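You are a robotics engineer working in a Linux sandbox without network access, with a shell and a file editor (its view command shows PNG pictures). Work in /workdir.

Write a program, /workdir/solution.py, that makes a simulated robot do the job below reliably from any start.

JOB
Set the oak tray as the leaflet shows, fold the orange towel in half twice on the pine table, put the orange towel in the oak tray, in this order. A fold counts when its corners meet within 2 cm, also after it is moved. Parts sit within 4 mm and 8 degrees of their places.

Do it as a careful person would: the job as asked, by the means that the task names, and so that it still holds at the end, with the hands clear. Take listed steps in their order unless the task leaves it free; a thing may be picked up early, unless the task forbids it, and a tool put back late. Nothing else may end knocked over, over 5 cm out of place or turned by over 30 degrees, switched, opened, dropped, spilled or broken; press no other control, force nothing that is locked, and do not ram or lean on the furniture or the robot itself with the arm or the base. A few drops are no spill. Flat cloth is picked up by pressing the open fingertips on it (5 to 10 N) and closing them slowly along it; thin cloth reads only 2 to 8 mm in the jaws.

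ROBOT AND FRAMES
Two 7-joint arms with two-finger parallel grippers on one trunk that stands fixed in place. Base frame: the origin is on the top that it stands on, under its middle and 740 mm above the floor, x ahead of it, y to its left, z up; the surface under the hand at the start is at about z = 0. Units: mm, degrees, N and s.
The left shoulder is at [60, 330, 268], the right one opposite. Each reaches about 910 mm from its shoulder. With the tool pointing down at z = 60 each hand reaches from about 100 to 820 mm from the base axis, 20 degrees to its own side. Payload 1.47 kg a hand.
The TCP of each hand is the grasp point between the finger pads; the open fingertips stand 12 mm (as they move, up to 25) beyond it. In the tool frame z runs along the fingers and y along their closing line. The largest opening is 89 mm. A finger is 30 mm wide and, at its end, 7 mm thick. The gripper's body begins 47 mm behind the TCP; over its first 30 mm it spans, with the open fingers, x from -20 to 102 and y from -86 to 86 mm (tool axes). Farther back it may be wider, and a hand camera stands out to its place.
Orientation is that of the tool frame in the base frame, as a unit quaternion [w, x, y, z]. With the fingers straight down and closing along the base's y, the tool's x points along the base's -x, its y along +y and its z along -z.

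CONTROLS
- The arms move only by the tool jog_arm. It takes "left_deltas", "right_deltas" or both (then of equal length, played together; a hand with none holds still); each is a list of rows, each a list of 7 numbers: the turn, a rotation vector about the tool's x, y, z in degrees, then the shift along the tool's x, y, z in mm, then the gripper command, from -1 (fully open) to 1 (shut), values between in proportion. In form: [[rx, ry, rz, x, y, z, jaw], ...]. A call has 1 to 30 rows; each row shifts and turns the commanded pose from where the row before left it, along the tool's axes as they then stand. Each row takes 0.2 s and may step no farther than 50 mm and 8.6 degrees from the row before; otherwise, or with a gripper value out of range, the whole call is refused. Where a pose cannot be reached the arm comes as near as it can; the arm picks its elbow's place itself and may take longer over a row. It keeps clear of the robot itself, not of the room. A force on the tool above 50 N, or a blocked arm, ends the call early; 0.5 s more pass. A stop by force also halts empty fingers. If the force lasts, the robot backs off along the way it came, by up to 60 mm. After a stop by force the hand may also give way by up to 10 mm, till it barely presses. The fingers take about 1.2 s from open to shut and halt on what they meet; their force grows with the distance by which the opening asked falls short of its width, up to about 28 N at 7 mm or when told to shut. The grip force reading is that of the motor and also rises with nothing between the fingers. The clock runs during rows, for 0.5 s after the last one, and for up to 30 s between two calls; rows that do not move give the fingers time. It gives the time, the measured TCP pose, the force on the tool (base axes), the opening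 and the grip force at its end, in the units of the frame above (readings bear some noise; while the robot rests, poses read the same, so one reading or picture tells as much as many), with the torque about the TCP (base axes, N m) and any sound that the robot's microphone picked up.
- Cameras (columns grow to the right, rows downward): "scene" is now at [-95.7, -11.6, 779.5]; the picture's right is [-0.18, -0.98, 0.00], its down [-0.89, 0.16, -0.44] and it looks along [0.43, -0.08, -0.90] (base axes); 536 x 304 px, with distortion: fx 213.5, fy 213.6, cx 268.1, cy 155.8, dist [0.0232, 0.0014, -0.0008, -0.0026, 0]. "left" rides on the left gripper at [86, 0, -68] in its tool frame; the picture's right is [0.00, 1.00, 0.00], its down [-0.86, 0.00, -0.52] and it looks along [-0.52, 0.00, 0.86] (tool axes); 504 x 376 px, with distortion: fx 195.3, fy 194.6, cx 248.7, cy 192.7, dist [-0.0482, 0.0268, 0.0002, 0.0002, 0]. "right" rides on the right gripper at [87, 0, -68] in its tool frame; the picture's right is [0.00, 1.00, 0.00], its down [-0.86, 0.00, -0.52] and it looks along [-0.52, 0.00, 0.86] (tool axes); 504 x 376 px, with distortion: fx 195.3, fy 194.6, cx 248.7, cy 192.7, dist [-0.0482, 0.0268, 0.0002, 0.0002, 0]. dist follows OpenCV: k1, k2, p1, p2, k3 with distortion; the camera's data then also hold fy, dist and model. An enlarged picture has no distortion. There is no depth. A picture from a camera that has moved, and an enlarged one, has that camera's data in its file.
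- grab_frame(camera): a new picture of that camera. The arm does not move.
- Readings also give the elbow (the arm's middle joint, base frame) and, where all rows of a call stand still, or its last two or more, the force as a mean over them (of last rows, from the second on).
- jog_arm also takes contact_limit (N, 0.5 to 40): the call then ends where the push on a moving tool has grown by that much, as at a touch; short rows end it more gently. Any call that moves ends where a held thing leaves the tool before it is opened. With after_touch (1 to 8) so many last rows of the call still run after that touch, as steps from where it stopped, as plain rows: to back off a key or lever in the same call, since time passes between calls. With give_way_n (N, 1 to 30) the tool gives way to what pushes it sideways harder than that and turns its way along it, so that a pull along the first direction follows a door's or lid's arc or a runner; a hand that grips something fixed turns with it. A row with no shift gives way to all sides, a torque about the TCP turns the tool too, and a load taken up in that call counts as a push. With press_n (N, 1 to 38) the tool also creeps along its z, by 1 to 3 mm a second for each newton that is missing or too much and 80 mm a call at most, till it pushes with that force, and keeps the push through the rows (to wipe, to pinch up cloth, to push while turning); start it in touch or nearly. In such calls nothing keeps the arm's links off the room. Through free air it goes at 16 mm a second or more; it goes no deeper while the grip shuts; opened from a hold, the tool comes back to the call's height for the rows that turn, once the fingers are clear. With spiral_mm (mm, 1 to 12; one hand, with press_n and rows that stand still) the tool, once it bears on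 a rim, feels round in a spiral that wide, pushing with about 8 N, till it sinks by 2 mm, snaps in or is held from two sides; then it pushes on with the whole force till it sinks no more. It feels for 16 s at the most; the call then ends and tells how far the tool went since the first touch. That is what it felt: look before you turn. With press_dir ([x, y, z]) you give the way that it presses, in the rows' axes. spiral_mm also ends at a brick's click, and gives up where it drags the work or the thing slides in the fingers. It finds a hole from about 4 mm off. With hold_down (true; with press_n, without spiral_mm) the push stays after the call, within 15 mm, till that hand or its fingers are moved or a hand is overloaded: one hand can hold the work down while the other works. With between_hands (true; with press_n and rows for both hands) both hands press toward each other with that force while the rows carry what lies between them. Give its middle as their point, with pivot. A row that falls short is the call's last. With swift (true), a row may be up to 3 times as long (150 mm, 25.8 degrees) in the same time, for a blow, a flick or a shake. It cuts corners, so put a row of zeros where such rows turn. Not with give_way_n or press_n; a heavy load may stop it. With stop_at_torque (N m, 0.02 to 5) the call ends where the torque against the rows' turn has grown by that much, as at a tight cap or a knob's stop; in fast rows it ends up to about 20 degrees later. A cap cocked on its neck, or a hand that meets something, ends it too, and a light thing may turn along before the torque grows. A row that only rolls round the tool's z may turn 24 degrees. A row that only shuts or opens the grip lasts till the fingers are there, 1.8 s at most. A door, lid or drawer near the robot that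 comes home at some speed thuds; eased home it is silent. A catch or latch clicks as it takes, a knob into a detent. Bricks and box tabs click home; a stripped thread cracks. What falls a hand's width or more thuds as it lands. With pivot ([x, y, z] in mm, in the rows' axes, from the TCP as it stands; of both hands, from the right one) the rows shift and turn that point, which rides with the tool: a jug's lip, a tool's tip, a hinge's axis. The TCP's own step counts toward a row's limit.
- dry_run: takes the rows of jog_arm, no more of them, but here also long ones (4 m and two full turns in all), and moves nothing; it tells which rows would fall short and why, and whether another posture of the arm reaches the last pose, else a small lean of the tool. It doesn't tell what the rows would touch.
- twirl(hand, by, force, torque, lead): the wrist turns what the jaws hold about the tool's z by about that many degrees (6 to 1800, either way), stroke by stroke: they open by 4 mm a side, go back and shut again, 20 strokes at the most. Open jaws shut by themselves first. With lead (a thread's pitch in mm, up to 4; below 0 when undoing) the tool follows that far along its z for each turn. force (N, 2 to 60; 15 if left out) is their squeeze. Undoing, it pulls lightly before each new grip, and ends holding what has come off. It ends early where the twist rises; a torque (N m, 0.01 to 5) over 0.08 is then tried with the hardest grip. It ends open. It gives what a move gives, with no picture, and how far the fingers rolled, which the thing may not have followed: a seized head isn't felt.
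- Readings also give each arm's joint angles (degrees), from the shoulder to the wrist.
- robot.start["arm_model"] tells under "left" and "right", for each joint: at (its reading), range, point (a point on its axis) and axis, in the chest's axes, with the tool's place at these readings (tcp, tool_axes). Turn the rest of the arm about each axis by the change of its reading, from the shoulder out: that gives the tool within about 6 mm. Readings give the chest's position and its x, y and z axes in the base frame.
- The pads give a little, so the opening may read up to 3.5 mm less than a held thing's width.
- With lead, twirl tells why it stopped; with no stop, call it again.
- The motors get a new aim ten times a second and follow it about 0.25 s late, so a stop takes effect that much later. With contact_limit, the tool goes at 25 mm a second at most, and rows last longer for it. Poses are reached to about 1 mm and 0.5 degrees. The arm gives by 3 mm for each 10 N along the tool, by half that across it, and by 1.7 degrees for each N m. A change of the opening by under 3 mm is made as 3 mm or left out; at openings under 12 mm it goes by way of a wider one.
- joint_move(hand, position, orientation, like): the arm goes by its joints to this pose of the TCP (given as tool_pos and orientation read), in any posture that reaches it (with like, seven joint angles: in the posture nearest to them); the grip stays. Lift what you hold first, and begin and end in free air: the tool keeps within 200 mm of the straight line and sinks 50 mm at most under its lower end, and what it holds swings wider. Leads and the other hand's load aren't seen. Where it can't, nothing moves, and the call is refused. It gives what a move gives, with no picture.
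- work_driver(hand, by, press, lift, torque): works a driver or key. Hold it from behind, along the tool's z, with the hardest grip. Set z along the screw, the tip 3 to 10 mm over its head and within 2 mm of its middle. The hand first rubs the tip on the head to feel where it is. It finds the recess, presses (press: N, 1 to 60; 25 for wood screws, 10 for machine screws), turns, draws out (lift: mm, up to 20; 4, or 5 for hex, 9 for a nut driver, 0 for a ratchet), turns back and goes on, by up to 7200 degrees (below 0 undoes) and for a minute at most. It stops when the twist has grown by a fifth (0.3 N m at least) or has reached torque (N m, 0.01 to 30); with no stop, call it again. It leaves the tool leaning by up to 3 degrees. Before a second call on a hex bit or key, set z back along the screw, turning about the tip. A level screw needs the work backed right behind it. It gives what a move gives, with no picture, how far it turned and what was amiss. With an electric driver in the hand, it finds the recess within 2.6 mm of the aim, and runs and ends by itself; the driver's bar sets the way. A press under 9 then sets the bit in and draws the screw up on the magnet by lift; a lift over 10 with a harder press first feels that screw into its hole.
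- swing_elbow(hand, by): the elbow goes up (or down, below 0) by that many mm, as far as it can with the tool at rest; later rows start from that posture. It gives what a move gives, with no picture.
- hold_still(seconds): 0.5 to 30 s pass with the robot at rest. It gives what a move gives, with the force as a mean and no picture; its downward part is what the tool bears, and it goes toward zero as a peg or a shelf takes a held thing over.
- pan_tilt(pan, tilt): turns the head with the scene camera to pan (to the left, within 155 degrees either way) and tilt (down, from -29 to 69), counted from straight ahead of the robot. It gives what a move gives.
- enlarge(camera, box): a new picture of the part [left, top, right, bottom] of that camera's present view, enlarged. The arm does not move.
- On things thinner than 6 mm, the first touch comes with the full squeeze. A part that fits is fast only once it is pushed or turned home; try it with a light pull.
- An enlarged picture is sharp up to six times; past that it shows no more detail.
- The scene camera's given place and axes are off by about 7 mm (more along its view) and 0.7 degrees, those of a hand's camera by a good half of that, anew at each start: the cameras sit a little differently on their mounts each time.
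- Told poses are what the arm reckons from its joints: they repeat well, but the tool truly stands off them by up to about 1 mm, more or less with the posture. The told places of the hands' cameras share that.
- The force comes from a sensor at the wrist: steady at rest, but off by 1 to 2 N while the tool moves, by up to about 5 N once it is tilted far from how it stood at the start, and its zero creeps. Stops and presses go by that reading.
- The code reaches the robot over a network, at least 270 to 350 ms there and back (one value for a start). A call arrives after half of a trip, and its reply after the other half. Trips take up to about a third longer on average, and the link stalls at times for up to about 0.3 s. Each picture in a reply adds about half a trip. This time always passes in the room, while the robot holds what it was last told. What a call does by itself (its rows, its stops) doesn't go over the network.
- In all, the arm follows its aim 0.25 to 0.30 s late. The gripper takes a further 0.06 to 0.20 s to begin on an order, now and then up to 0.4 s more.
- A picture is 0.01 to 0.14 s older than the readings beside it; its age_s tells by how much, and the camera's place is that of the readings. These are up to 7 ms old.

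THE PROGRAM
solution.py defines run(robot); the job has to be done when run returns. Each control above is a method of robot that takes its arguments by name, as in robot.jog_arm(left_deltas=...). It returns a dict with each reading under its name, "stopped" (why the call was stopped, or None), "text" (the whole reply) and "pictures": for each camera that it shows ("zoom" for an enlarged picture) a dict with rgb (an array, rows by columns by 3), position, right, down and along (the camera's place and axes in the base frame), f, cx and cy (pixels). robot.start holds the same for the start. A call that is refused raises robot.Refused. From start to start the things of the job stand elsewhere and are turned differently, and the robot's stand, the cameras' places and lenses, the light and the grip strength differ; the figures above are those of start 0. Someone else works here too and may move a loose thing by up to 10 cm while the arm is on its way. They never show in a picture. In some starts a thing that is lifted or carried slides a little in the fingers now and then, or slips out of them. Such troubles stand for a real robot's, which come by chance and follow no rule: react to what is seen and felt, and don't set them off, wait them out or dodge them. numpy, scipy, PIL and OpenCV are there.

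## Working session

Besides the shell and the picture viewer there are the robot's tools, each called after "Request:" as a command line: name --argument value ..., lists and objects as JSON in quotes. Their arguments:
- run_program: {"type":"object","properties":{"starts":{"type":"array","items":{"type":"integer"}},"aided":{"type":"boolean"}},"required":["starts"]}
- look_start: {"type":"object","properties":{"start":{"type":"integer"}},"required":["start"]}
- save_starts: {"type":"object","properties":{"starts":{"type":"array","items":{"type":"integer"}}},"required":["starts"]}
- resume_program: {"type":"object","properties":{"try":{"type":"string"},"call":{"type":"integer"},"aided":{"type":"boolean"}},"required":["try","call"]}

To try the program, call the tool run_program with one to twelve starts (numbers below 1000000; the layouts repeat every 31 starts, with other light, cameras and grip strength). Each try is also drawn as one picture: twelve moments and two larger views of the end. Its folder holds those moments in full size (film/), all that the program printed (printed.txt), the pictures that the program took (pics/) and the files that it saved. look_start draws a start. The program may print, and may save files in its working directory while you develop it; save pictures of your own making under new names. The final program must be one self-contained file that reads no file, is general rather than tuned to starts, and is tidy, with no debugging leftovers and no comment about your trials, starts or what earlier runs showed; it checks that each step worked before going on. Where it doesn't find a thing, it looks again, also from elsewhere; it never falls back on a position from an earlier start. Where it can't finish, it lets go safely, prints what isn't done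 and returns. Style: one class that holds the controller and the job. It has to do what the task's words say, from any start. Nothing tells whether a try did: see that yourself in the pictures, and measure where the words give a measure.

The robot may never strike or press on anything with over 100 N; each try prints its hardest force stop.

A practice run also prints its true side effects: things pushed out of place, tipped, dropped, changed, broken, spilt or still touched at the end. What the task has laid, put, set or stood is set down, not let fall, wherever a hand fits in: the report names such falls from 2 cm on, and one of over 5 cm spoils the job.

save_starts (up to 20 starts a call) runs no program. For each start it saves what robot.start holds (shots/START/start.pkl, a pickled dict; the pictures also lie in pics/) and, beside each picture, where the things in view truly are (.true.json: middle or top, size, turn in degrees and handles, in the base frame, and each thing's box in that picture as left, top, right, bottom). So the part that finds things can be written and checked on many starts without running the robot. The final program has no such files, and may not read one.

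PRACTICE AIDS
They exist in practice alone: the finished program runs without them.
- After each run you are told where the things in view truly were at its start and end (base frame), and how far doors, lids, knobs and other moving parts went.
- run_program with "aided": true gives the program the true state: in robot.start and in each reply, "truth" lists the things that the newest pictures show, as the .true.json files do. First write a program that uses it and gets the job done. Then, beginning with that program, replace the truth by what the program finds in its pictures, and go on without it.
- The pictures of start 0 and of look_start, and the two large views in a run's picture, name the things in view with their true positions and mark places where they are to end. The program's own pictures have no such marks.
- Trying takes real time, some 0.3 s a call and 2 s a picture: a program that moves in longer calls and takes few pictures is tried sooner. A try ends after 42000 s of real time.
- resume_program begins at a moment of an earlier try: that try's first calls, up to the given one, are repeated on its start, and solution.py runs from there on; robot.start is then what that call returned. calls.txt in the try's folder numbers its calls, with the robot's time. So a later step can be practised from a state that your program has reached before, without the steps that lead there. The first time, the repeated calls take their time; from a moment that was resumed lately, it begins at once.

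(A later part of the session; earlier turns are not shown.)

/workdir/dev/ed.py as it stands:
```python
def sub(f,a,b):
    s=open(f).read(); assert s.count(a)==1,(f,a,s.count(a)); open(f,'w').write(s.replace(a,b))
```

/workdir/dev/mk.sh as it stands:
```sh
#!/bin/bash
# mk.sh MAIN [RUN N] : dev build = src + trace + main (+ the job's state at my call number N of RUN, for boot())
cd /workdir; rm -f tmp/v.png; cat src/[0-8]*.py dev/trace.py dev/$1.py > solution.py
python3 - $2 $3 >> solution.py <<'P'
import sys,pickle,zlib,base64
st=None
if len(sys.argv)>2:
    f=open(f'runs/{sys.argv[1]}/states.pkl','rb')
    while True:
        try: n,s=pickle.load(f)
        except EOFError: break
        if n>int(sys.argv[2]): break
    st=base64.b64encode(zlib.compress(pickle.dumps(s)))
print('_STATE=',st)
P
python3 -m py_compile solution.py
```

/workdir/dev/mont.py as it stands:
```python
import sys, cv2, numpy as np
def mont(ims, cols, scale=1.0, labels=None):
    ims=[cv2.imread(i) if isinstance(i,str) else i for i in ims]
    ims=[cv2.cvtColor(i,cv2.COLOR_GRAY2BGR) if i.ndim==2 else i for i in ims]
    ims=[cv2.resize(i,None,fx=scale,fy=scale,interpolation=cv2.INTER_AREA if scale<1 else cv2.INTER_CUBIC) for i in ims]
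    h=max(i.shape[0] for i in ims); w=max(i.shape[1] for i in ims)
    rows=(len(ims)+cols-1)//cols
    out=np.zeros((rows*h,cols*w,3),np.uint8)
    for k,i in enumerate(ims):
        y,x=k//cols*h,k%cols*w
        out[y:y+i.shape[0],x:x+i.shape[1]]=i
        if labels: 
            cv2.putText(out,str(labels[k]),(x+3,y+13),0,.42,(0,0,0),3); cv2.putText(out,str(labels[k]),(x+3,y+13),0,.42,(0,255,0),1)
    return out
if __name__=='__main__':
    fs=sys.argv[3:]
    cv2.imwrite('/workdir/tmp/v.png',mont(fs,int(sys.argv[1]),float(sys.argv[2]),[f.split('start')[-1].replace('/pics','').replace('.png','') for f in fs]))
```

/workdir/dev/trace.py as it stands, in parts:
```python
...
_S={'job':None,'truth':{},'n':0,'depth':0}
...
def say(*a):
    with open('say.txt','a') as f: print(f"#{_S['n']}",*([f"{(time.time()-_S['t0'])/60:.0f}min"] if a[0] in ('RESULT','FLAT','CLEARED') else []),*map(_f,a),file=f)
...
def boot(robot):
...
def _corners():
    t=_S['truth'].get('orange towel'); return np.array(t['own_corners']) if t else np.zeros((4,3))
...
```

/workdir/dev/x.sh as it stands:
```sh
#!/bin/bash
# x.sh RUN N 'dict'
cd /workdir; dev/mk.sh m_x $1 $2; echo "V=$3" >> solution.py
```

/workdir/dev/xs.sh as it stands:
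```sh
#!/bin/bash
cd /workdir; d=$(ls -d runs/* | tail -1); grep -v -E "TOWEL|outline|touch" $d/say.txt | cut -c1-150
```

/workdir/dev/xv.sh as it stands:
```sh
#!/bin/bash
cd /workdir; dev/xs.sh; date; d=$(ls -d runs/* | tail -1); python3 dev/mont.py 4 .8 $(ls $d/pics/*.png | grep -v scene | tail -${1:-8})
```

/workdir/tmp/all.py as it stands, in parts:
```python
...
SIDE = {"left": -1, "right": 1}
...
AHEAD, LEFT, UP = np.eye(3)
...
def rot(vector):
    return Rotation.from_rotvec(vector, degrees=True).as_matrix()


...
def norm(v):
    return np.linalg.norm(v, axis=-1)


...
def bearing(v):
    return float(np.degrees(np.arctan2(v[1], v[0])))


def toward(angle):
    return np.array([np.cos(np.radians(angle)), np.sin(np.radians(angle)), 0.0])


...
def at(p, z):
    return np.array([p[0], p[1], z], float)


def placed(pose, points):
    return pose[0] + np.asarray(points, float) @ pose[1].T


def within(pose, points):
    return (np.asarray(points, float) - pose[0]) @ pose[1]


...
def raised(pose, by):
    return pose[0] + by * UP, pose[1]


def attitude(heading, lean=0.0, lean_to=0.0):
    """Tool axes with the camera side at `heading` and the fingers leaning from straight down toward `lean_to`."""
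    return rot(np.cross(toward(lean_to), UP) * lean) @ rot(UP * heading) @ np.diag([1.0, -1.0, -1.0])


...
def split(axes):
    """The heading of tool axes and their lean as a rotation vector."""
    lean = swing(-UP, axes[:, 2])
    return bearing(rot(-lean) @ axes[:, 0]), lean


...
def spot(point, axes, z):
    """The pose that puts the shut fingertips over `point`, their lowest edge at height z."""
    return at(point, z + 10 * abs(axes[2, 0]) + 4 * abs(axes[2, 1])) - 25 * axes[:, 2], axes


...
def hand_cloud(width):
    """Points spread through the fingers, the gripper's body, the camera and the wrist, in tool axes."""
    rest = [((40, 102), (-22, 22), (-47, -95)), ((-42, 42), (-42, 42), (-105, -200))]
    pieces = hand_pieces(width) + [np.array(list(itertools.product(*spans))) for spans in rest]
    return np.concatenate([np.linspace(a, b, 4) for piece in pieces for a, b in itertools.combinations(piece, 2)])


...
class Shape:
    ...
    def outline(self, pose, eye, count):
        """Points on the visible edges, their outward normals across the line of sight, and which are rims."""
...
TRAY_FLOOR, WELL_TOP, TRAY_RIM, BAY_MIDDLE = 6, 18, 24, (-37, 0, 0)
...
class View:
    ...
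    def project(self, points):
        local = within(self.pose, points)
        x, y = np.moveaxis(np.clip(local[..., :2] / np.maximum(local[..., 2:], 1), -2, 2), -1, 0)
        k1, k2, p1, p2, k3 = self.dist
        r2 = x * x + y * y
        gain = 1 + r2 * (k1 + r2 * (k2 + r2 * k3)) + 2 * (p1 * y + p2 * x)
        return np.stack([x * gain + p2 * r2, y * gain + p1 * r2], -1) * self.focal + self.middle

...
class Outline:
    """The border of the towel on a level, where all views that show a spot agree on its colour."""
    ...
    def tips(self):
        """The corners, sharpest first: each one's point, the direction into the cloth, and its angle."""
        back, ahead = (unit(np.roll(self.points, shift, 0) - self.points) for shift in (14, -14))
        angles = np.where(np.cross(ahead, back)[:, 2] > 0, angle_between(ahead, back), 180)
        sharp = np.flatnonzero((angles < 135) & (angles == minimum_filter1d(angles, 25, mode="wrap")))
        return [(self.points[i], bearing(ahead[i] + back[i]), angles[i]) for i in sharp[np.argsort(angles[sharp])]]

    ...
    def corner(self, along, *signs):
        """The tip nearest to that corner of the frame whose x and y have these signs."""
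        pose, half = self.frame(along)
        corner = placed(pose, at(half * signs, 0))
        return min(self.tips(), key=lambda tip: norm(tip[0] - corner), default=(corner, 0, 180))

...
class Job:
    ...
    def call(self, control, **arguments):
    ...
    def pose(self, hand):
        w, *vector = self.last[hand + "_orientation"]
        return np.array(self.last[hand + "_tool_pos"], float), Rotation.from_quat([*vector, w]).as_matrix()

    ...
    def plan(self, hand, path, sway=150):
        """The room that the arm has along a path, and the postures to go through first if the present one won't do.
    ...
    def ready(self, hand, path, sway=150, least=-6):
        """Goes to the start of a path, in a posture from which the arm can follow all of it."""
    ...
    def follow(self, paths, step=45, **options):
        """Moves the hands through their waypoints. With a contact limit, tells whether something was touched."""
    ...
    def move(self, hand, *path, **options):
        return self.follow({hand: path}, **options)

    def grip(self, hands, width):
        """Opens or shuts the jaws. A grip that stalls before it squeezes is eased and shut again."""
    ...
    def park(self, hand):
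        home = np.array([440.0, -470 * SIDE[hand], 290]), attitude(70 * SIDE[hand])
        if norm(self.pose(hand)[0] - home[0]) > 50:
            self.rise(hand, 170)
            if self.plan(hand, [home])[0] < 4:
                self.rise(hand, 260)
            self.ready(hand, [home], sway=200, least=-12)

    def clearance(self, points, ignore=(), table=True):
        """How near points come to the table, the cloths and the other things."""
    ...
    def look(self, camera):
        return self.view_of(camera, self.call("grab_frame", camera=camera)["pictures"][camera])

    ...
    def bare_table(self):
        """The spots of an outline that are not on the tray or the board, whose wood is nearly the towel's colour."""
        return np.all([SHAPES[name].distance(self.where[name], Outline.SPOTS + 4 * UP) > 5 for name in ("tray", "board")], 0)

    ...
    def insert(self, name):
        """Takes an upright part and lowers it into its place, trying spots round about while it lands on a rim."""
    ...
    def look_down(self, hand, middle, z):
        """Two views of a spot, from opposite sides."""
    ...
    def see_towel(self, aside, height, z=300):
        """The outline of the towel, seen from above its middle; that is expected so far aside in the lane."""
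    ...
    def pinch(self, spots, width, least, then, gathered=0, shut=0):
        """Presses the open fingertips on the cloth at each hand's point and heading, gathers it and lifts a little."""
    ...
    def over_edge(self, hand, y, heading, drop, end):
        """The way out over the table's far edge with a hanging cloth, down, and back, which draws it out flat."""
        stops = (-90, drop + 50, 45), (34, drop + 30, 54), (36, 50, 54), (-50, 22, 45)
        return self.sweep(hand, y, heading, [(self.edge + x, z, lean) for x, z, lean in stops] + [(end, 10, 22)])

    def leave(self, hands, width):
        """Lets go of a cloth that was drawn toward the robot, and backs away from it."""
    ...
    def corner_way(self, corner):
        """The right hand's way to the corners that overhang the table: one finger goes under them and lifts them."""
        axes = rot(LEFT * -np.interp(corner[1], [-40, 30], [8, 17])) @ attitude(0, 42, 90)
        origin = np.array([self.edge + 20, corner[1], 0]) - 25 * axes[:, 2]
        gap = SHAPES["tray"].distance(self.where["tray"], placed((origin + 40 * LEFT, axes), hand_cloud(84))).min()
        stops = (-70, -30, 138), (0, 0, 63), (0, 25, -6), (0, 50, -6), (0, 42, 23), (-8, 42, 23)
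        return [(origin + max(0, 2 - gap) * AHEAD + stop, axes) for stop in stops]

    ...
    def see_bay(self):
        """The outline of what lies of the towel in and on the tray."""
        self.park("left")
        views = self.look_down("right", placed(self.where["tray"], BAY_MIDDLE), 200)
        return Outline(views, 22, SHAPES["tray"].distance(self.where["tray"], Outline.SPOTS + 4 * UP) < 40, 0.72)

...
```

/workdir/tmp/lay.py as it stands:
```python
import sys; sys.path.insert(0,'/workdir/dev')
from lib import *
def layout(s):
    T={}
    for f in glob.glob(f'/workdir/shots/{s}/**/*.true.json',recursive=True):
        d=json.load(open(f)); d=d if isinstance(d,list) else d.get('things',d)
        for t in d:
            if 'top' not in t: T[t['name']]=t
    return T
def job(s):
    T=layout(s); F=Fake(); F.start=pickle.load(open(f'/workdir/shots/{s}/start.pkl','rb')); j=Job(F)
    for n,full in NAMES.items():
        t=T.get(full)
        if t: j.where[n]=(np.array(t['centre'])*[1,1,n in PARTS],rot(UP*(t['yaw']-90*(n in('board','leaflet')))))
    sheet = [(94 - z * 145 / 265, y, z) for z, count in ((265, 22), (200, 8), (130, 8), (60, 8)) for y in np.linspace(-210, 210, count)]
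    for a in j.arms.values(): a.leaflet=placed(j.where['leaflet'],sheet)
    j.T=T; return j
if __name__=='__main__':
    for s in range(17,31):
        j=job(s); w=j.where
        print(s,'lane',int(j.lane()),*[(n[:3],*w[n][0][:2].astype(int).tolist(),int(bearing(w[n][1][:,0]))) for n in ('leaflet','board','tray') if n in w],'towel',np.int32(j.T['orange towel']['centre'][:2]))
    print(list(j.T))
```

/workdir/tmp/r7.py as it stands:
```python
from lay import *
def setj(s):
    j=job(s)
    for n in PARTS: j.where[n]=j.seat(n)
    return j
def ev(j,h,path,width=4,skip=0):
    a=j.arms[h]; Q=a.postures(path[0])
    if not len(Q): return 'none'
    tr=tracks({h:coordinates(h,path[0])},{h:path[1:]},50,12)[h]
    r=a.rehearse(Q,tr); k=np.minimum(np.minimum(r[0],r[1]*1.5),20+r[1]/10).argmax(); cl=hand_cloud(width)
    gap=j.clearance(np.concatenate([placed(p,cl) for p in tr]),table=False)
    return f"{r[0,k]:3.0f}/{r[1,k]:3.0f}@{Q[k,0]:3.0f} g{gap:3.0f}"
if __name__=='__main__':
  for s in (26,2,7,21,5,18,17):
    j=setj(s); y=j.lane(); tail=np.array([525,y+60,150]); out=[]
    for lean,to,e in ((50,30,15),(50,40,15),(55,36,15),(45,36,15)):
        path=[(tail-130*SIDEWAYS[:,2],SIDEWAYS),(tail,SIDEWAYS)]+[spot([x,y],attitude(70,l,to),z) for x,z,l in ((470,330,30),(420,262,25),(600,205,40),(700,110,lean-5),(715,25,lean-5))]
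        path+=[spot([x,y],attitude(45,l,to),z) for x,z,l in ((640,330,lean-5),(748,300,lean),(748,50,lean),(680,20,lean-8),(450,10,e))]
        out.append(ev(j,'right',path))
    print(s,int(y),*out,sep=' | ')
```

```bash
cd /workdir; cp dev/m_x.py tmp/m_x_072.py; cat > dev/m_x.py <<'E'
_S['max']=6
def rel(j,tag,cam='scene',*more):
    if cam: j.look(cam)
    k=_corners()[j.order]; say('RESULT',tag,int(max(norm((a-b)[:2]) for a in k for b in k)),k.round().astype(int),*more)
def zoom(j,p,r=170):
    v=j.look('scene'); c=v.project(np.array(p,float)); s=r*213/norm(p-v.pose[0]); j.call('enlarge',camera='scene',box=np.int32(np.clip(np.r_[c-s,c+s],0,[535,303]*2)).tolist())
def tips_at(p,axes): return np.array(p,float)-25*axes[:,2],axes
def T(p,r,l,h=0): return tips_at(p,rot(UP*h)@rot(LEFT*-r)@attitude(0,l,90))
def fold1(self,outline,y0,end):
    middles = {hand: (outline.corner(90, -side, 1)[0] + outline.corner(90, -side, -1)[0]) / 2 for hand, side in SIDE.items()}
    along = bearing(middles["left"] - middles["right"])
    ends = {hand: outline.points[norm(outline.points - middles[hand]).argmin()] + 15 * side * toward(along) + 4 * UP for hand, side in SIDE.items()}
    span = norm(ends["left"] - ends["right"])
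    way=lambda apart:{hand: self.over_edge(hand, y0 + (hand == "left") * apart, 90, 140, end) for hand in SIDE}
    self.pinch({hand: (ends[hand], along + 180 * (hand == "left")) for hand in SIDE}, 60, 1.5, way(span+4))
    self.follow({hand: [raised(self.pose(hand), 70), path[0]] for hand, path in way(span-4).items()}, step=25)
    self.move('left',way(span+40)['left'][0],contact_limit=3.5)
    apart=placed(self.pose("left"), 25 * UP)[1]-y0-V.get('ease',5); say('span',span,apart)
    self.follow(way(apart),step=25)
    for h in SIDE: self.look(h)
    say('F',self.last['left_force'],self.last['right_force'])
    self.leave(SIDE,40)
def left_way(j,c,deep):
    axes=rot(LEFT*-14)@attitude(0,-42,90); o=np.array([j.edge+20,c[1],0])-25*axes[:,2]
    return [(o+[x,-y,z],axes) for x,y,z in ((-70,-30,138),(0,0,63),(0,25,-6),(0,deep+8,-6),(0,deep,23),(-8,deep,23))]
def face(j,h,way):
    j.move(h,way[1]); j.move(h,*way[2:4],contact_limit=6); j.look(h)
    shift=(way[4][0]-j.pose(h)[0])/5@way[4][1]
    j.call('jog_arm',**{h+'_deltas':[[0,0,0,*shift.tolist(),jaw] for jaw in np.linspace(-.9,.1,5).tolist()]}); j.opening[h]=40
    j.move(h,way[5],step=6); j.grip([h],0); j.look(h)
def turn_way(j):
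    L,R=j.L,j.R
    return [T([j.edge+x,R[1]+s*(L[1]-R[1])+y,z],r,l,h) for x,s,y,z,r,l,h in V['path']]
@guarded
def run(robot):
    j=boot(robot); h='left'
    if V['at']==0:
        o=j.see_towel(195,4); k=_corners(); far=np.argsort(k[:,0])[2:].tolist(); j.order=sorted(range(4),key=lambda i:(k[i,1]>k[:,1].mean(),i in far))
        fold1(j,o,35,V['end']); j.park('right')
    if V['at']<=1:
        o=Outline(j.look_down('left',np.array([620.,215,0]),300),8,j.bare_table()); j.R,j.L=o.corner(90,-1,-1)[0],o.corner(90,1,-1)[0]; rel(j,'fold1',0,j.R,j.L)
        way=left_way(j,j.L,V['deep']); j.opening[h]=84; j.ready(h,way+turn_way(j),least=-10); face(j,h,way); rel(j,'gripped',0,placed(j.pose(h),25*UP),within(j.pose(h),_corners()[j.order[2:]]))
    W=turn_way(j); a=0
    for b in V['stops']+[len(W)]: j.move(h,*W[a:b],step=20); a=b; zoom(j,[680,placed(j.pose(h),25*UP)[1]+60,30],190)
    rel(j,'held',0,placed(j.pose(h),25*UP)); j.grip([h],V['open']); rel(j,'open'); p,a=j.pose(h); j.move(h,*[(p+d,a) for d in V['away']],step=15)
    o=Outline(j.look_down('left',np.array([620.,140,0]),220),12,j.bare_table()); rel(j,'fold2',0)
E
cat > tmp/r44.py <<'E'
from r7 import *
T=lambda p,r,l,h=0:(lambda a:(np.array(p,float)-25*a[:,2],a))(rot(UP*h)@rot(LEFT*-r)@attitude(0,l,90))
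P=[(0,1,-45,70,14,-35,0),(-50,1,-110,95,14,-15,-30),(-55,.5,0,85,20,5,-10),(-30,.25,0,65,24,10,10),(10,0,30,25,28,10,10)]
for s in (16,2,25,30,17):
    j=setj(s); out=[]
    W=[T([760,415,63],14,-42),T([760,365,-6],14,-42),T([752,373,23],14,-42)]+[T([740+x,20+395*f+y,z],r,l,h) for x,f,y,z,r,l,h in P]
    print(s,*[ev(j,'left',W[:n],30) for n in range(4,9)],sep=' | ')
E
cd tmp; python3 r44.py
```

```text
16 |  50/ 27@139 g405 |  50/ 27@139 g364 |  47/ 27@133 g261 |  37/ 14@131 g148 |  36/ -2@132 g 78
2 |  50/ 27@139 g415 |  50/ 27@139 g341 |  47/ 26@133 g221 |  37/ 14@131 g109 |  37/ -2@132 g 54
25 |  34/ 27@139 g390 |  34/ 27@139 g310 |  34/ 26@133 g192 |  32/ 14@132 g 96 |  22/ -2@132 g 44
30 |  30/ 27@139 g396 |  30/ 27@139 g324 |  30/ 26@133 g204 |  23/ 14@131 g 97 |   8/ -2@132 g 44
17 |  42/ 27@139 g330 |  42/ 27@139 g244 |  42/ 27@133 g130 |  37/ 14@131 g 66 |  30/ -2@132 g 25
```

```bash
cd /workdir; dev/x.sh 073_start47 118 "dict(at=0,end=655,deep=34,path=[(0,1,-45,70,14,-35,0),(-50,1,-110,95,14,-15,-30),(-55,.5,0,85,20,5,-10),(-30,.25,0,65,24,10,10),(8,0,30,25,30,5,10)],stops=[2,3,4],open=40,away=[(0,-30,12),(-30,-35,120)])"; tail -1 solution.py
```

```text
V=dict(at=0,end=655,deep=34,path=[(0,1,-45,70,14,-35,0),(-50,1,-110,95,14,-15,-30),(-55,.5,0,85,20,5,-10),(-30,.25,0,65,24,10,10),(8,0,30,25,30,5,10)],stops=[2,3,4],open=40,away=[(0,-30,12),(-30,-35,120)])
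```

Request:
resume_program --try "073_start47" --call 118 --aided true

```text
start 47: the program ran to its end; ended at 344 s after 54 calls; force stops 0; side effects: none; picture: runs/074_start47/film.png
truly, at the start (base frame, mm): oak tray middle [582.0, -255.0, 12.0], turned 91.0 degrees; teal miniature middle [423.0, 7.0, 36.0], turned -96.0 degrees; pink miniature middle [333.0, 54.0, 44.0], turned -152.0 degrees; yellow miniature middle [345.0, -65.0, 44.0], turned 90.0 degrees; stoneware crock middle [345.0, -130.0, 31.0], turned 90.0 degrees; wide cork middle [320.0, -196.0, 19.0], turned 46.0 degrees; china dish middle [345.0, -337.0, 20.0], turned 90.0 degrees; olive soap tablet middle [329.0, -265.0, 19.0], turned 177.0 degrees; orange towel middle [552.0, 164.0, 21.0], its own corners [[523.0, 225.0, 3.0], [465.0, 90.0, 15.0], [652.0, 141.0, 3.0], [525.0, 237.0, 65.0]], 30% lying open; pine table top [340.0, -110.0, 0.0], turned -90.0 degrees; oak tray top [583.0, -293.0, 6.0], turned 91.0 degrees; toiletries board middle [345.0, -150.0, 4.0], turned 90.0 degrees; oak tray leaflet middle [165.0, -34.0, 133.0], turned 89.0 degrees
truly, at the end (base frame, mm): oak tray middle [582.0, -255.0, 12.0], turned 91.0 degrees; teal miniature middle [552.0, -165.0, 42.0], turned -95.0 degrees; pink miniature middle [333.0, 54.0, 44.0], turned -152.0 degrees; yellow miniature middle [345.0, -65.0, 44.0], turned 90.0 degrees; stoneware crock middle [345.0, -130.0, 31.0], turned 90.0 degrees; wide cork middle [320.0, -196.0, 19.0], turned 46.0 degrees; china dish middle [345.0, -337.0, 20.0], turned 90.0 degrees; olive soap tablet middle [329.0, -265.0, 19.0], turned 177.0 degrees; orange towel middle [718.0, 108.0, 6.0], its own corners [[761.0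, 2.0, -36.0], [755.0, 11.0, 15.0], [751.0, 24.0, 24.0], [755.0, 4.0, -38.0]], 26% lying open; pine table top [340.0, -110.0, 0.0], turned -90.0 degrees; oak tray top [583.0, -293.0, 6.0], turned 91.0 degrees; yellow t-shirt middle [606.0, -542.0, 31.0], its own corners (two of the hem, then the upper outer ends) [[574.0, -553.0, 9.0], [600.0, -560.0, 1.0], [664.0, -628.0, 1.0], [579.0, -442.0, 2.0]], the middle of its top edge [649.0, -525.0, 2.0], 22% lying open; toiletries board middle [345.0, -150.0, 4.0], turned 90.0 degrees
```

```bash
cd /workdir; dev/xv.sh 12
```

```text
#12 grip [l,5.3,28.1] [r,4.3,28.6]
#15 span 348 363
#18 F [1.0,-.10,.60] [-.60,1.7,.00]
#25 2min RESULT fold1 394 [[758,25,-20],[763,23,-16],[756,415,-8],[763,417,3]] [743,21.1,.00] [759,414,.00]
#25 TIGHT left 4.4 ([686,460,156] y-0 t136)
#33 grip [l,5.3,27.7]
#34 2min RESULT gripped 373 [[758,25,-20],[763,23,-16],[749,392,35],[756,396,43]] [751,379,22.2] [[.87,-.83,6.8],[9.6,.28,-.42]]
#46 3min RESULT held 52 [[757,4,-37],[763,3,-34],[738,49,43],[745,47,51]] [748,51,26.1]
#48 3min RESULT open 39 [[755,4,-38],[760,2,-36],[744,38,44],[748,32,50]]
#54 3min RESULT fold2 24 [[755,4,-38],[761,2,-36],[751,24,24],[755,11,15]]
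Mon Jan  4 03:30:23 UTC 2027
```

View /workdir/tmp/v.png

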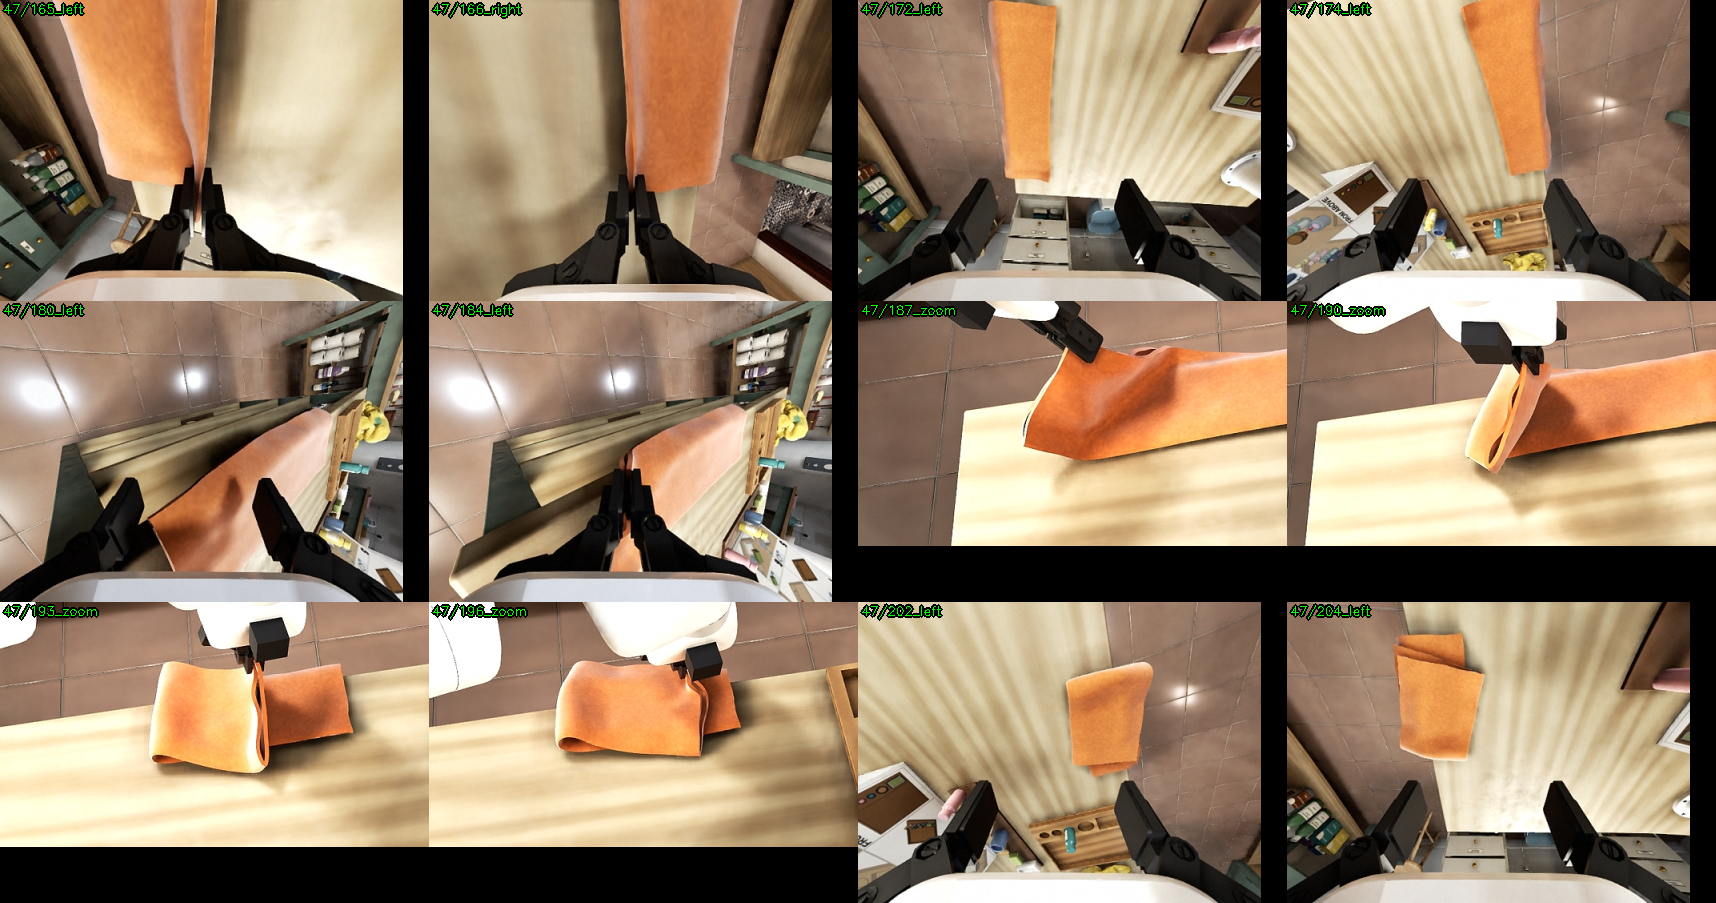

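```bash
cd /workdir; cat > dev/k.py <<'E'
import json,sys,glob,numpy as np
d=sorted(glob.glob('/workdir/runs/'+(sys.argv[1] if len(sys.argv)>1 else '')+'*'))[-1]; last=None
for l in open(d+'/log.jsonl'):
    r=json.loads(l)
    for t in r.get('truth',[]):
        if t['name']=='orange towel':
            k=np.array(t['own_corners']).astype(int)
            if last is None or abs(k-last).max()>1: print(r['n'],*[','.join(map(str,c)) for c in k],sep='  ')
            last=k
E
python3 dev/k.py; tail -1 runs/074_start47/calls.txt; python3 dev/mont.py 3 1 runs/074_start47/pics/19[6-9]*.png runs/074_start47/pics/20*zoom.png runs/074_start47/c*.jpg 2>/dev/null; ls runs/074_start47/pics | tail -22 | tr '\n' ' '
```

```text
3  713,-78,3  699,320,3  437,304,20  441,-78,5
11  689,-78,3  667,317,3  467,313,9  465,-82,4
13  691,-76,3  659,319,3  466,313,8  463,-83,5
14  675,10,90  669,400,88  642,401,90  664,17,85
15  655,23,85  669,416,85  647,416,86  646,32,81
16  762,22,-11  759,418,6  753,416,-5  759,24,-16
19  763,23,-16  763,417,3  756,415,-8  758,25,-20
31  763,23,-16  761,403,36  755,403,24  758,25,-20
32  763,23,-16  760,405,35  750,404,24  758,25,-20
33  763,23,-16  756,396,43  749,392,35  758,25,-20
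35  763,23,-17  695,308,121  690,311,113  759,25,-20
38  763,23,-16  685,214,110  679,217,103  759,25,-20
41  763,23,-16  711,113,90  703,114,83  759,25,-20
44  762,3,-34  745,47,51  738,48,43  757,4,-37
47  760,2,-36  748,32,50  744,38,44  755,4,-38
49  761,2,-36  755,11,15  751,24,24  755,4,-38
172 344.2 s grab_frame
186_scene.json 186_scene.png 187_zoom.json 187_zoom.png 189_scene.json 189_scene.png 190_zoom.json 190_zoom.png 192_scene.json 192_scene.png 193_zoom.json 193_zoom.png 195_scene.json 195_scene.png 196_zoom.json 196_zoom.png 198_scene.json 198_scene.png 202_left.json 202_left.png 204_left.json 204_left.png 
```

```bash
cd /workdir; python3 - <<'E'
import sys; sys.path.insert(0,'dev')
from ed import sub
f='dev/m_x.py'
sub(f,"""    for h in SIDE: self.look(h)
    say('F',self.last['left_force'],self.last['right_force'])
""","""    paths={}
    for h,s in SIDE.items():
        p,a=self.pose(h); near=at(p+25*a[:,2],0)+[112,-15*s,0]
        tip=min(Outline([self.look(h)],8,self.bare_table()).tips(),key=lambda t:norm(t[0]-near))[0]; say('tip',h,tip,tip-near)
        paths[h]=[(p+(self.edge+V['over'][h=='left']-tip[0])*AHEAD,a)]
    self.follow(paths,step=8)
    for h in SIDE: self.look(h)
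""")
sub(f,"fold1(j,o,35,V['end'])","fold1(j,o,35,605)")
open(f,'a').write("""    if V.get('dir'): carry(j,o)
def carrying(along,lean,share): d=V['dir']; return attitude(along+(90+d)*share,lean+(V['hang']-lean)*share,along+90+d*share)
def carry(j,o):
    h='right'; c=o.corner(90,-1,-1)[0]; j.park('left'); way=j.corner_way(c); way=way[:3]+[(p+(V['deep2']-42)*LEFT,a) for p,a in way[3:]]
    lift=[spot([j.edge+x,c[1]+y],carrying(0,40,s),z) for x,y,z,s in ((0,48,75,.3),(-55,90,185,.75),(-120,120,305,1))]
    j.opening[h]=84; j.ready(h,way+lift,least=-10); face(j,h,way); rel(j,'gripped',0,within(j.pose(h),_corners()[j.order])[:,::2]); j.move(h,*lift,step=25); j.cloth=np.zeros((0,3))
    zoom(j,j.pose(h)[0]-100*UP,190); tray=j.where['tray']; W=[]
    for along in bearing(tray[1][:,0])+np.array([180,0]):
        end=placed(tray,BAY_MIDDLE)+rot(UP*along)@[52,-68,0]
        for lean in (40,32,24,16):
            way=[spot(end-back*toward(along+V['dir']),carrying(along,lean,share),z) for back,z,share in ((235,305,1),(235,235,1),(165,185,.85),(70,108,.5),(20,51,.2),(0,23,0))]
            if j.clearance(np.concatenate([placed(p,hand_cloud(30)) for p in way[-2:]]))>4: break
        W.append(way)
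    way=max(W,key=lambda w:min(j.plan(h,w,60)[0],0)); j.ready(h,way,sway=60,least=-10); j.move(h,*way[1:],step=20); j.grip([h],30); p,a=j.pose(h)
    j.move(h,*[(p+rot(UP*split(a)[0])@s,a) for s in ([18,-24,20],[25,-40,150])],step=15); j.see_bay()
    k=_corners()[j.order]; rel(j,'end',0,within(tray,_S['truth']['orange towel']['corners'])[:,:2].astype(int)-BAY_MIDDLE[:2])
""")
E
dev/x.sh 073_start47 118 "dict(at=0,over=(22,26),deep=34,path=[(0,1,-45,85,14,-35,0),(-35,1,-110,135,14,-15,-25),(-35,.5,0,150,20,5,-10),(-12,.25,0,115,24,10,10),(10,0,32,25,30,5,10)],stops=[3,4],open=40,away=[(0,-30,12),(-30,-35,120)],dir=-65,hang=42,deep2=38)"
```

```text
(no output)
```

Request:
resume_program --try "073_start47" --call 118 --aided true

```text
start 47: the program ran to its end; ended at 364 s after 59 calls; force stops 0; side effects: wt towel is still touched; picture: runs/075_start47/film.png
truly, at the start (base frame, mm): oak tray middle [582.0, -255.0, 12.0], turned 91.0 degrees; teal miniature middle [423.0, 7.0, 36.0], turned -96.0 degrees; pink miniature middle [333.0, 54.0, 44.0], turned -152.0 degrees; yellow miniature middle [345.0, -65.0, 44.0], turned 90.0 degrees; stoneware crock middle [345.0, -130.0, 31.0], turned 90.0 degrees; wide cork middle [320.0, -196.0, 19.0], turned 46.0 degrees; china dish middle [345.0, -337.0, 20.0], turned 90.0 degrees; olive soap tablet middle [329.0, -265.0, 19.0], turned 177.0 degrees; orange towel middle [552.0, 164.0, 21.0], its own corners [[523.0, 225.0, 3.0], [465.0, 90.0, 15.0], [652.0, 141.0, 3.0], [525.0, 237.0, 65.0]], 30% lying open; pine table top [340.0, -110.0, 0.0], turned -90.0 degrees; oak tray top [583.0, -293.0, 6.0], turned 91.0 degrees; toiletries board middle [345.0, -150.0, 4.0], turned 90.0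 degrees; oak tray leaflet middle [165.0, -34.0, 133.0], turned 89.0 degrees
truly, at the end (base frame, mm): oak tray middle [582.0, -255.0, 12.0], turned 91.0 degrees; teal miniature middle [552.0, -165.0, 42.0], turned -95.0 degrees; pink miniature middle [333.0, 54.0, 44.0], turned -152.0 degrees; yellow miniature middle [345.0, -65.0, 44.0], turned 90.0 degrees; stoneware crock middle [345.0, -130.0, 31.0], turned 90.0 degrees; wide cork middle [320.0, -196.0, 19.0], turned 46.0 degrees; china dish middle [345.0, -337.0, 20.0], turned 90.0 degrees; olive soap tablet middle [329.0, -265.0, 19.0], turned 177.0 degrees; orange towel middle [739.0, 131.0, -4.0], its own corners [[743.0, 59.0, -52.0], [745.0, 45.0, -28.0], [817.0, 79.0, -52.0], [735.0, 45.0, -51.0]], 22% lying open; pine table top [340.0, -110.0, 0.0], turned -90.0 degrees; oak tray top [583.0, -293.0, 6.0], turned 91.0 degrees
```

```bash
cd /workdir; dev/xv.sh 16; python3 dev/k.py
```

```text
#12 grip [l,3.6,28.1] [r,5.5,18.4]
#15 span 348 372
#17 tip left [709,424,.00] [-8.1,1.6,.00]
#18 tip right [705,13.7,.00] [-12.0,-5.4,.00]
#28 2min RESULT fold1 405 [[757,14,-14],[763,29,-9],[749,403,-48],[767,419,-5]] [740,21.8,.00] [761,409,.00]
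#36 grip [l,4.8,28.0]
#37 2min RESULT gripped 382 [[757,14,-14],[763,29,-9],[741,389,7],[755,396,48]] [752,375,23.4] [[-14.9,-19.4,25.3],[8.5,.00,-6.4]]
#46 3min RESULT held 63 [[756,5,-25],[763,19,-18],[725,60,22],[743,48,56]] [750,53,25.3]
#48 3min RESULT open 68 [[757,18,-22],[763,32,-15],[721,76,21],[747,33,44]]
#54 4min RESULT fold2 54 [[757,13,-20],[764,27,-15],[788,51,32],[748,14,14]]
#55 TIGHT right -2.7 ([685,7.3,156] y-0 t135)
#59 TEXT jog_arm [right hand out of reach, approached as far as the arm can: row 3 (row 3: joint 1 at its end (1 is at the shoulder); short by 8.0 m]
#59 SETBACK a pose is out of reach
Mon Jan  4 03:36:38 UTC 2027
3  713,-78,3  699,320,3  437,304,20  441,-78,5
11  679,-81,3  673,315,3  449,311,9  472,-85,5
13  676,-79,3  666,317,3  440,307,8  475,-89,4
14  668,7,92  673,399,89  664,389,54  661,9,91
15  659,29,91  659,423,83  646,406,50  656,16,88
16  713,25,9  712,423,9  740,406,3  709,10,3
19  762,27,-4  766,419,-3  757,401,-45  756,13,-10
20  762,27,-4  766,419,-2  752,401,-46  756,13,-10
21  762,27,-4  766,419,-2  755,401,-45  756,13,-10
22  763,29,-9  767,419,-5  746,403,-48  757,14,-14
23  763,29,-9  767,419,-5  749,403,-48  757,14,-14
32  763,29,-9  766,417,-5  746,402,-48  757,14,-14
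34  763,29,-9  763,405,38  743,396,-11  757,14,-14
35  763,29,-9  758,407,40  743,399,-10  757,14,-14
36  763,29,-9  755,396,48  741,389,7  756,14,-14
38  764,32,-13  701,212,181  683,232,136  757,17,-19
41  764,32,-14  725,112,147  701,128,105  757,17,-19
44  763,19,-18  743,48,56  725,60,22  755,5,-25
47  763,32,-15  747,33,44  721,76,21  757,18,-22
49  764,27,-15  748,14,14  788,51,32  757,13,-20
59  743,59,-52  745,45,-28  817,79,-51  735,45,-51
```

View /workdir/tmp/v.png

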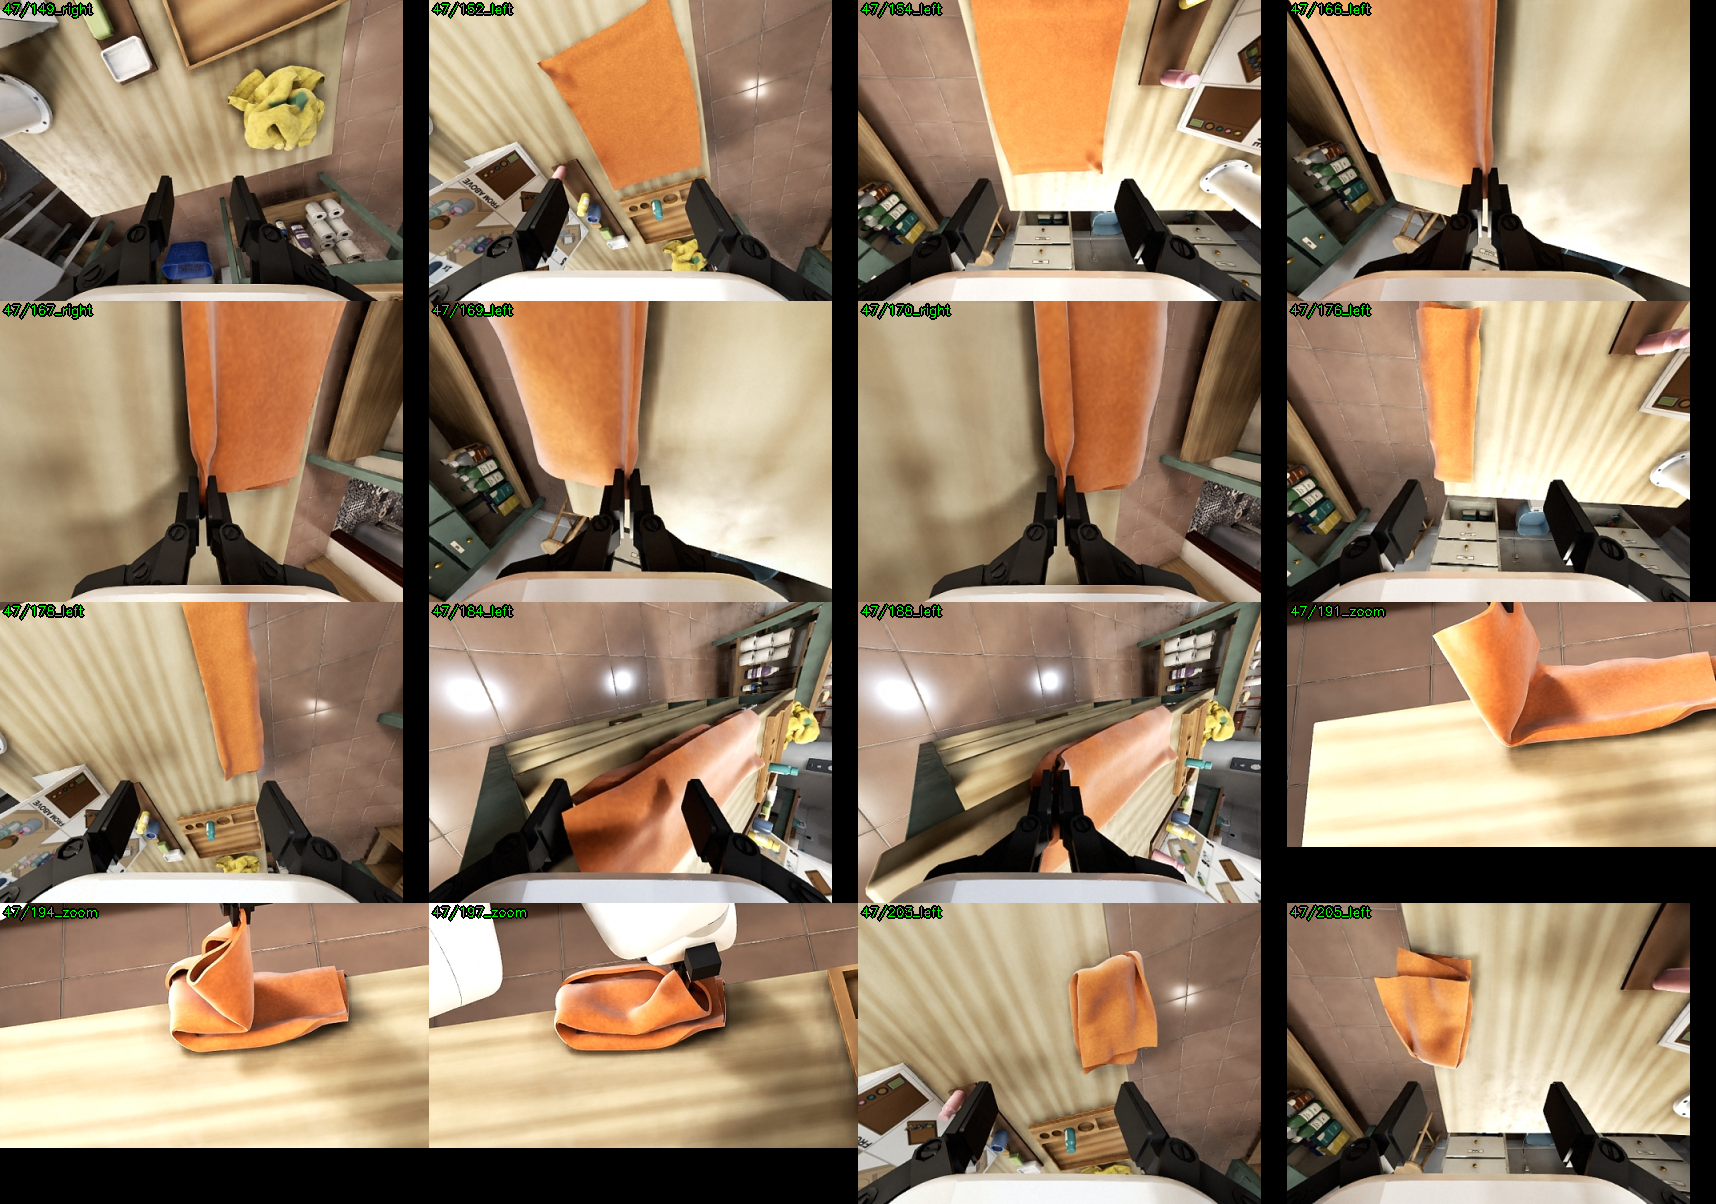

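```bash
cd /workdir; python3 - <<'E'
import sys; sys.path.insert(0,'dev')
from ed import sub
f='dev/m_x.py'
sub(f,"for hand in SIDE}, 60, 1.5","for hand in SIDE}, V['w'], 1.5")
sub(f,"j.grip([h],V['open']); rel(j,'open')","p,a=j.pose(h); j.call('jog_arm',left_deltas=[[0,0,0,*(np.array(V['shift'])/5@a).tolist(),jaw] for jaw in np.linspace(.7,1-V['open']/44.4,5).tolist()]); j.opening[h]=V['open']; rel(j,'open')")
sub(f,"if V.get('dir'): carry(j,o)","k=_corners()\n    if V.get('dir') and max(norm((a-b)[:2]) for a in k for b in k)<26: carry(j,o)")
E
dev/x.sh 073_start47 118 "dict(at=0,w=52,over=(19,24),deep=34,path=[(0,1,-45,80,14,-35,0),(-45,1,-110,105,14,-15,-30),(-45,.5,0,100,20,5,-10),(-15,.25,20,80,24,10,10),(10,0,42,40,30,12,10)],stops=[3,4],open=36,shift=(0,-15,0),away=[(0,-15,25),(-30,-20,120)],dir=-65,hang=42,deep2=38)"
```

```text
(no output)
```

Request:
resume_program --try "073_start47" --call 118 --aided true

```text
start 47: the program ran to its end; ended at 343 s after 50 calls; force stops 0; side effects: wt towel is still touched; picture: runs/076_start47/film.png
truly, at the start (base frame, mm): oak tray middle [582.0, -255.0, 12.0], turned 91.0 degrees; teal miniature middle [423.0, 7.0, 36.0], turned -96.0 degrees; pink miniature middle [333.0, 54.0, 44.0], turned -152.0 degrees; yellow miniature middle [345.0, -65.0, 44.0], turned 90.0 degrees; stoneware crock middle [345.0, -130.0, 31.0], turned 90.0 degrees; wide cork middle [320.0, -196.0, 19.0], turned 46.0 degrees; china dish middle [345.0, -337.0, 20.0], turned 90.0 degrees; olive soap tablet middle [329.0, -265.0, 19.0], turned 177.0 degrees; orange towel middle [552.0, 164.0, 21.0], its own corners [[523.0, 225.0, 3.0], [465.0, 90.0, 15.0], [652.0, 141.0, 3.0], [525.0, 237.0, 65.0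]], 30% lying open; pine table top [340.0, -110.0, 0.0], turned -90.0 degrees; oak tray top [583.0, -293.0, 6.0], turned 91.0 degrees; toiletries board middle [345.0, -150.0, 4.0], turned 90.0 degrees; oak tray leaflet middle [165.0, -34.0, 133.0], turned 89.0 degrees
truly, at the end (base frame, mm): oak tray middle [582.0, -255.0, 12.0], turned 91.0 degrees; teal miniature middle [552.0, -165.0, 42.0], turned -95.0 degrees; pink miniature middle [333.0, 54.0, 44.0], turned -152.0 degrees; yellow miniature middle [345.0, -65.0, 44.0], turned 90.0 degrees; stoneware crock middle [345.0, -130.0, 31.0], turned 90.0 degrees; wide cork middle [320.0, -196.0, 19.0], turned 46.0 degrees; china dish middle [345.0, -337.0, 20.0], turned 90.0 degrees; olive soap tablet middle [329.0, -265.0, 19.0], turned 177.0 degrees; orange towel middle [686.0, 122.0, 11.0], its own corners [[743.0, 11.0, 8.0], [741.0, 36.0, 33.0], [741.0, 47.0, 29.0], [739.0, 14.0, 3.0]], 29% lying open; pine table top [340.0, -110.0, 0.0], turned -90.0 degrees; oak tray top [583.0, -293.0, 6.0], turned 91.0 degrees; yellow t-shirt middle [606.0, -542.0, 31.0], its own corners (two of the hem, then the upper outer ends) [[574.0, -553.0, 9.0], [600.0, -560.0, 1.0], [664.0, -628.0, 1.0], [579.0, -442.0, 2.0]], the middle of its top edge [649.0, -525.0, 2.0], 22% lying open; toiletries board middle [345.0, -150.0, 4.0], turned 90.0 degrees
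```

```bash
cd /workdir; dev/xv.sh 16; python3 dev/k.py
```

```text
#13 grip [l,4.8,18.5] [r,4.3,27.8]
#16 span 349 366
#18 tip left [734,421,.00] [18.1,4.4,.00]
#19 tip right [728,18.4,.00] [10.8,-.77,.00]
#29 3min RESULT fold1 383 [[741,28,3],[745,25,8],[748,408,3],[752,407,12]] [742,25.6,.00] [751,412,.00]
#29 TIGHT left 1.9 ([686,459,156] y-0 t136)
#37 grip [l,4.1,27.7]
#38 3min RESULT gripped 369 [[741,28,3],[745,25,8],[735,390,31],[738,394,38]] [752,378,23.0] [[-14.8,-1.1,7.9],[-10.2,-.01,.74]]
#47 4min RESULT held 53 [[739,14,3],[743,11,8],[727,62,46],[731,60,54]] [750,68,39]
#49 4min RESULT open 36 [[739,14,3],[743,11,8],[741,47,28],[741,36,32]]
#50 TEXT jog_arm [left hand out of reach, approached as far as the arm can: row 1 (row 1: joint 1 at its end (1 is at the shoulder); short by 14.0 m]
#50 SETBACK a pose is out of reach
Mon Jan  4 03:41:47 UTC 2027
3  713,-78,3  699,320,3  437,304,20  441,-78,5
11  695,-78,3  683,318,3  454,313,9  462,-83,5
14  693,-79,3  682,318,3  452,313,9  460,-82,5
15  678,10,89  667,399,75  640,401,74  667,18,84
16  657,23,83  663,417,73  643,416,70  650,32,79
17  725,19,8  728,416,12  724,416,3  721,22,3
20  744,25,8  752,407,12  748,408,3  739,28,3
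35  745,25,8  747,402,31  746,402,21  741,28,3
36  745,25,8  741,400,35  737,402,22  741,28,3
37  745,25,8  738,394,38  735,390,31  741,28,3
39  745,25,8  677,220,119  673,223,111  741,28,3
42  745,25,8  707,134,97  703,136,89  741,28,3
45  743,11,8  731,59,54  726,61,46  739,14,3
48  743,11,8  741,36,32  741,47,28  739,14,3
```

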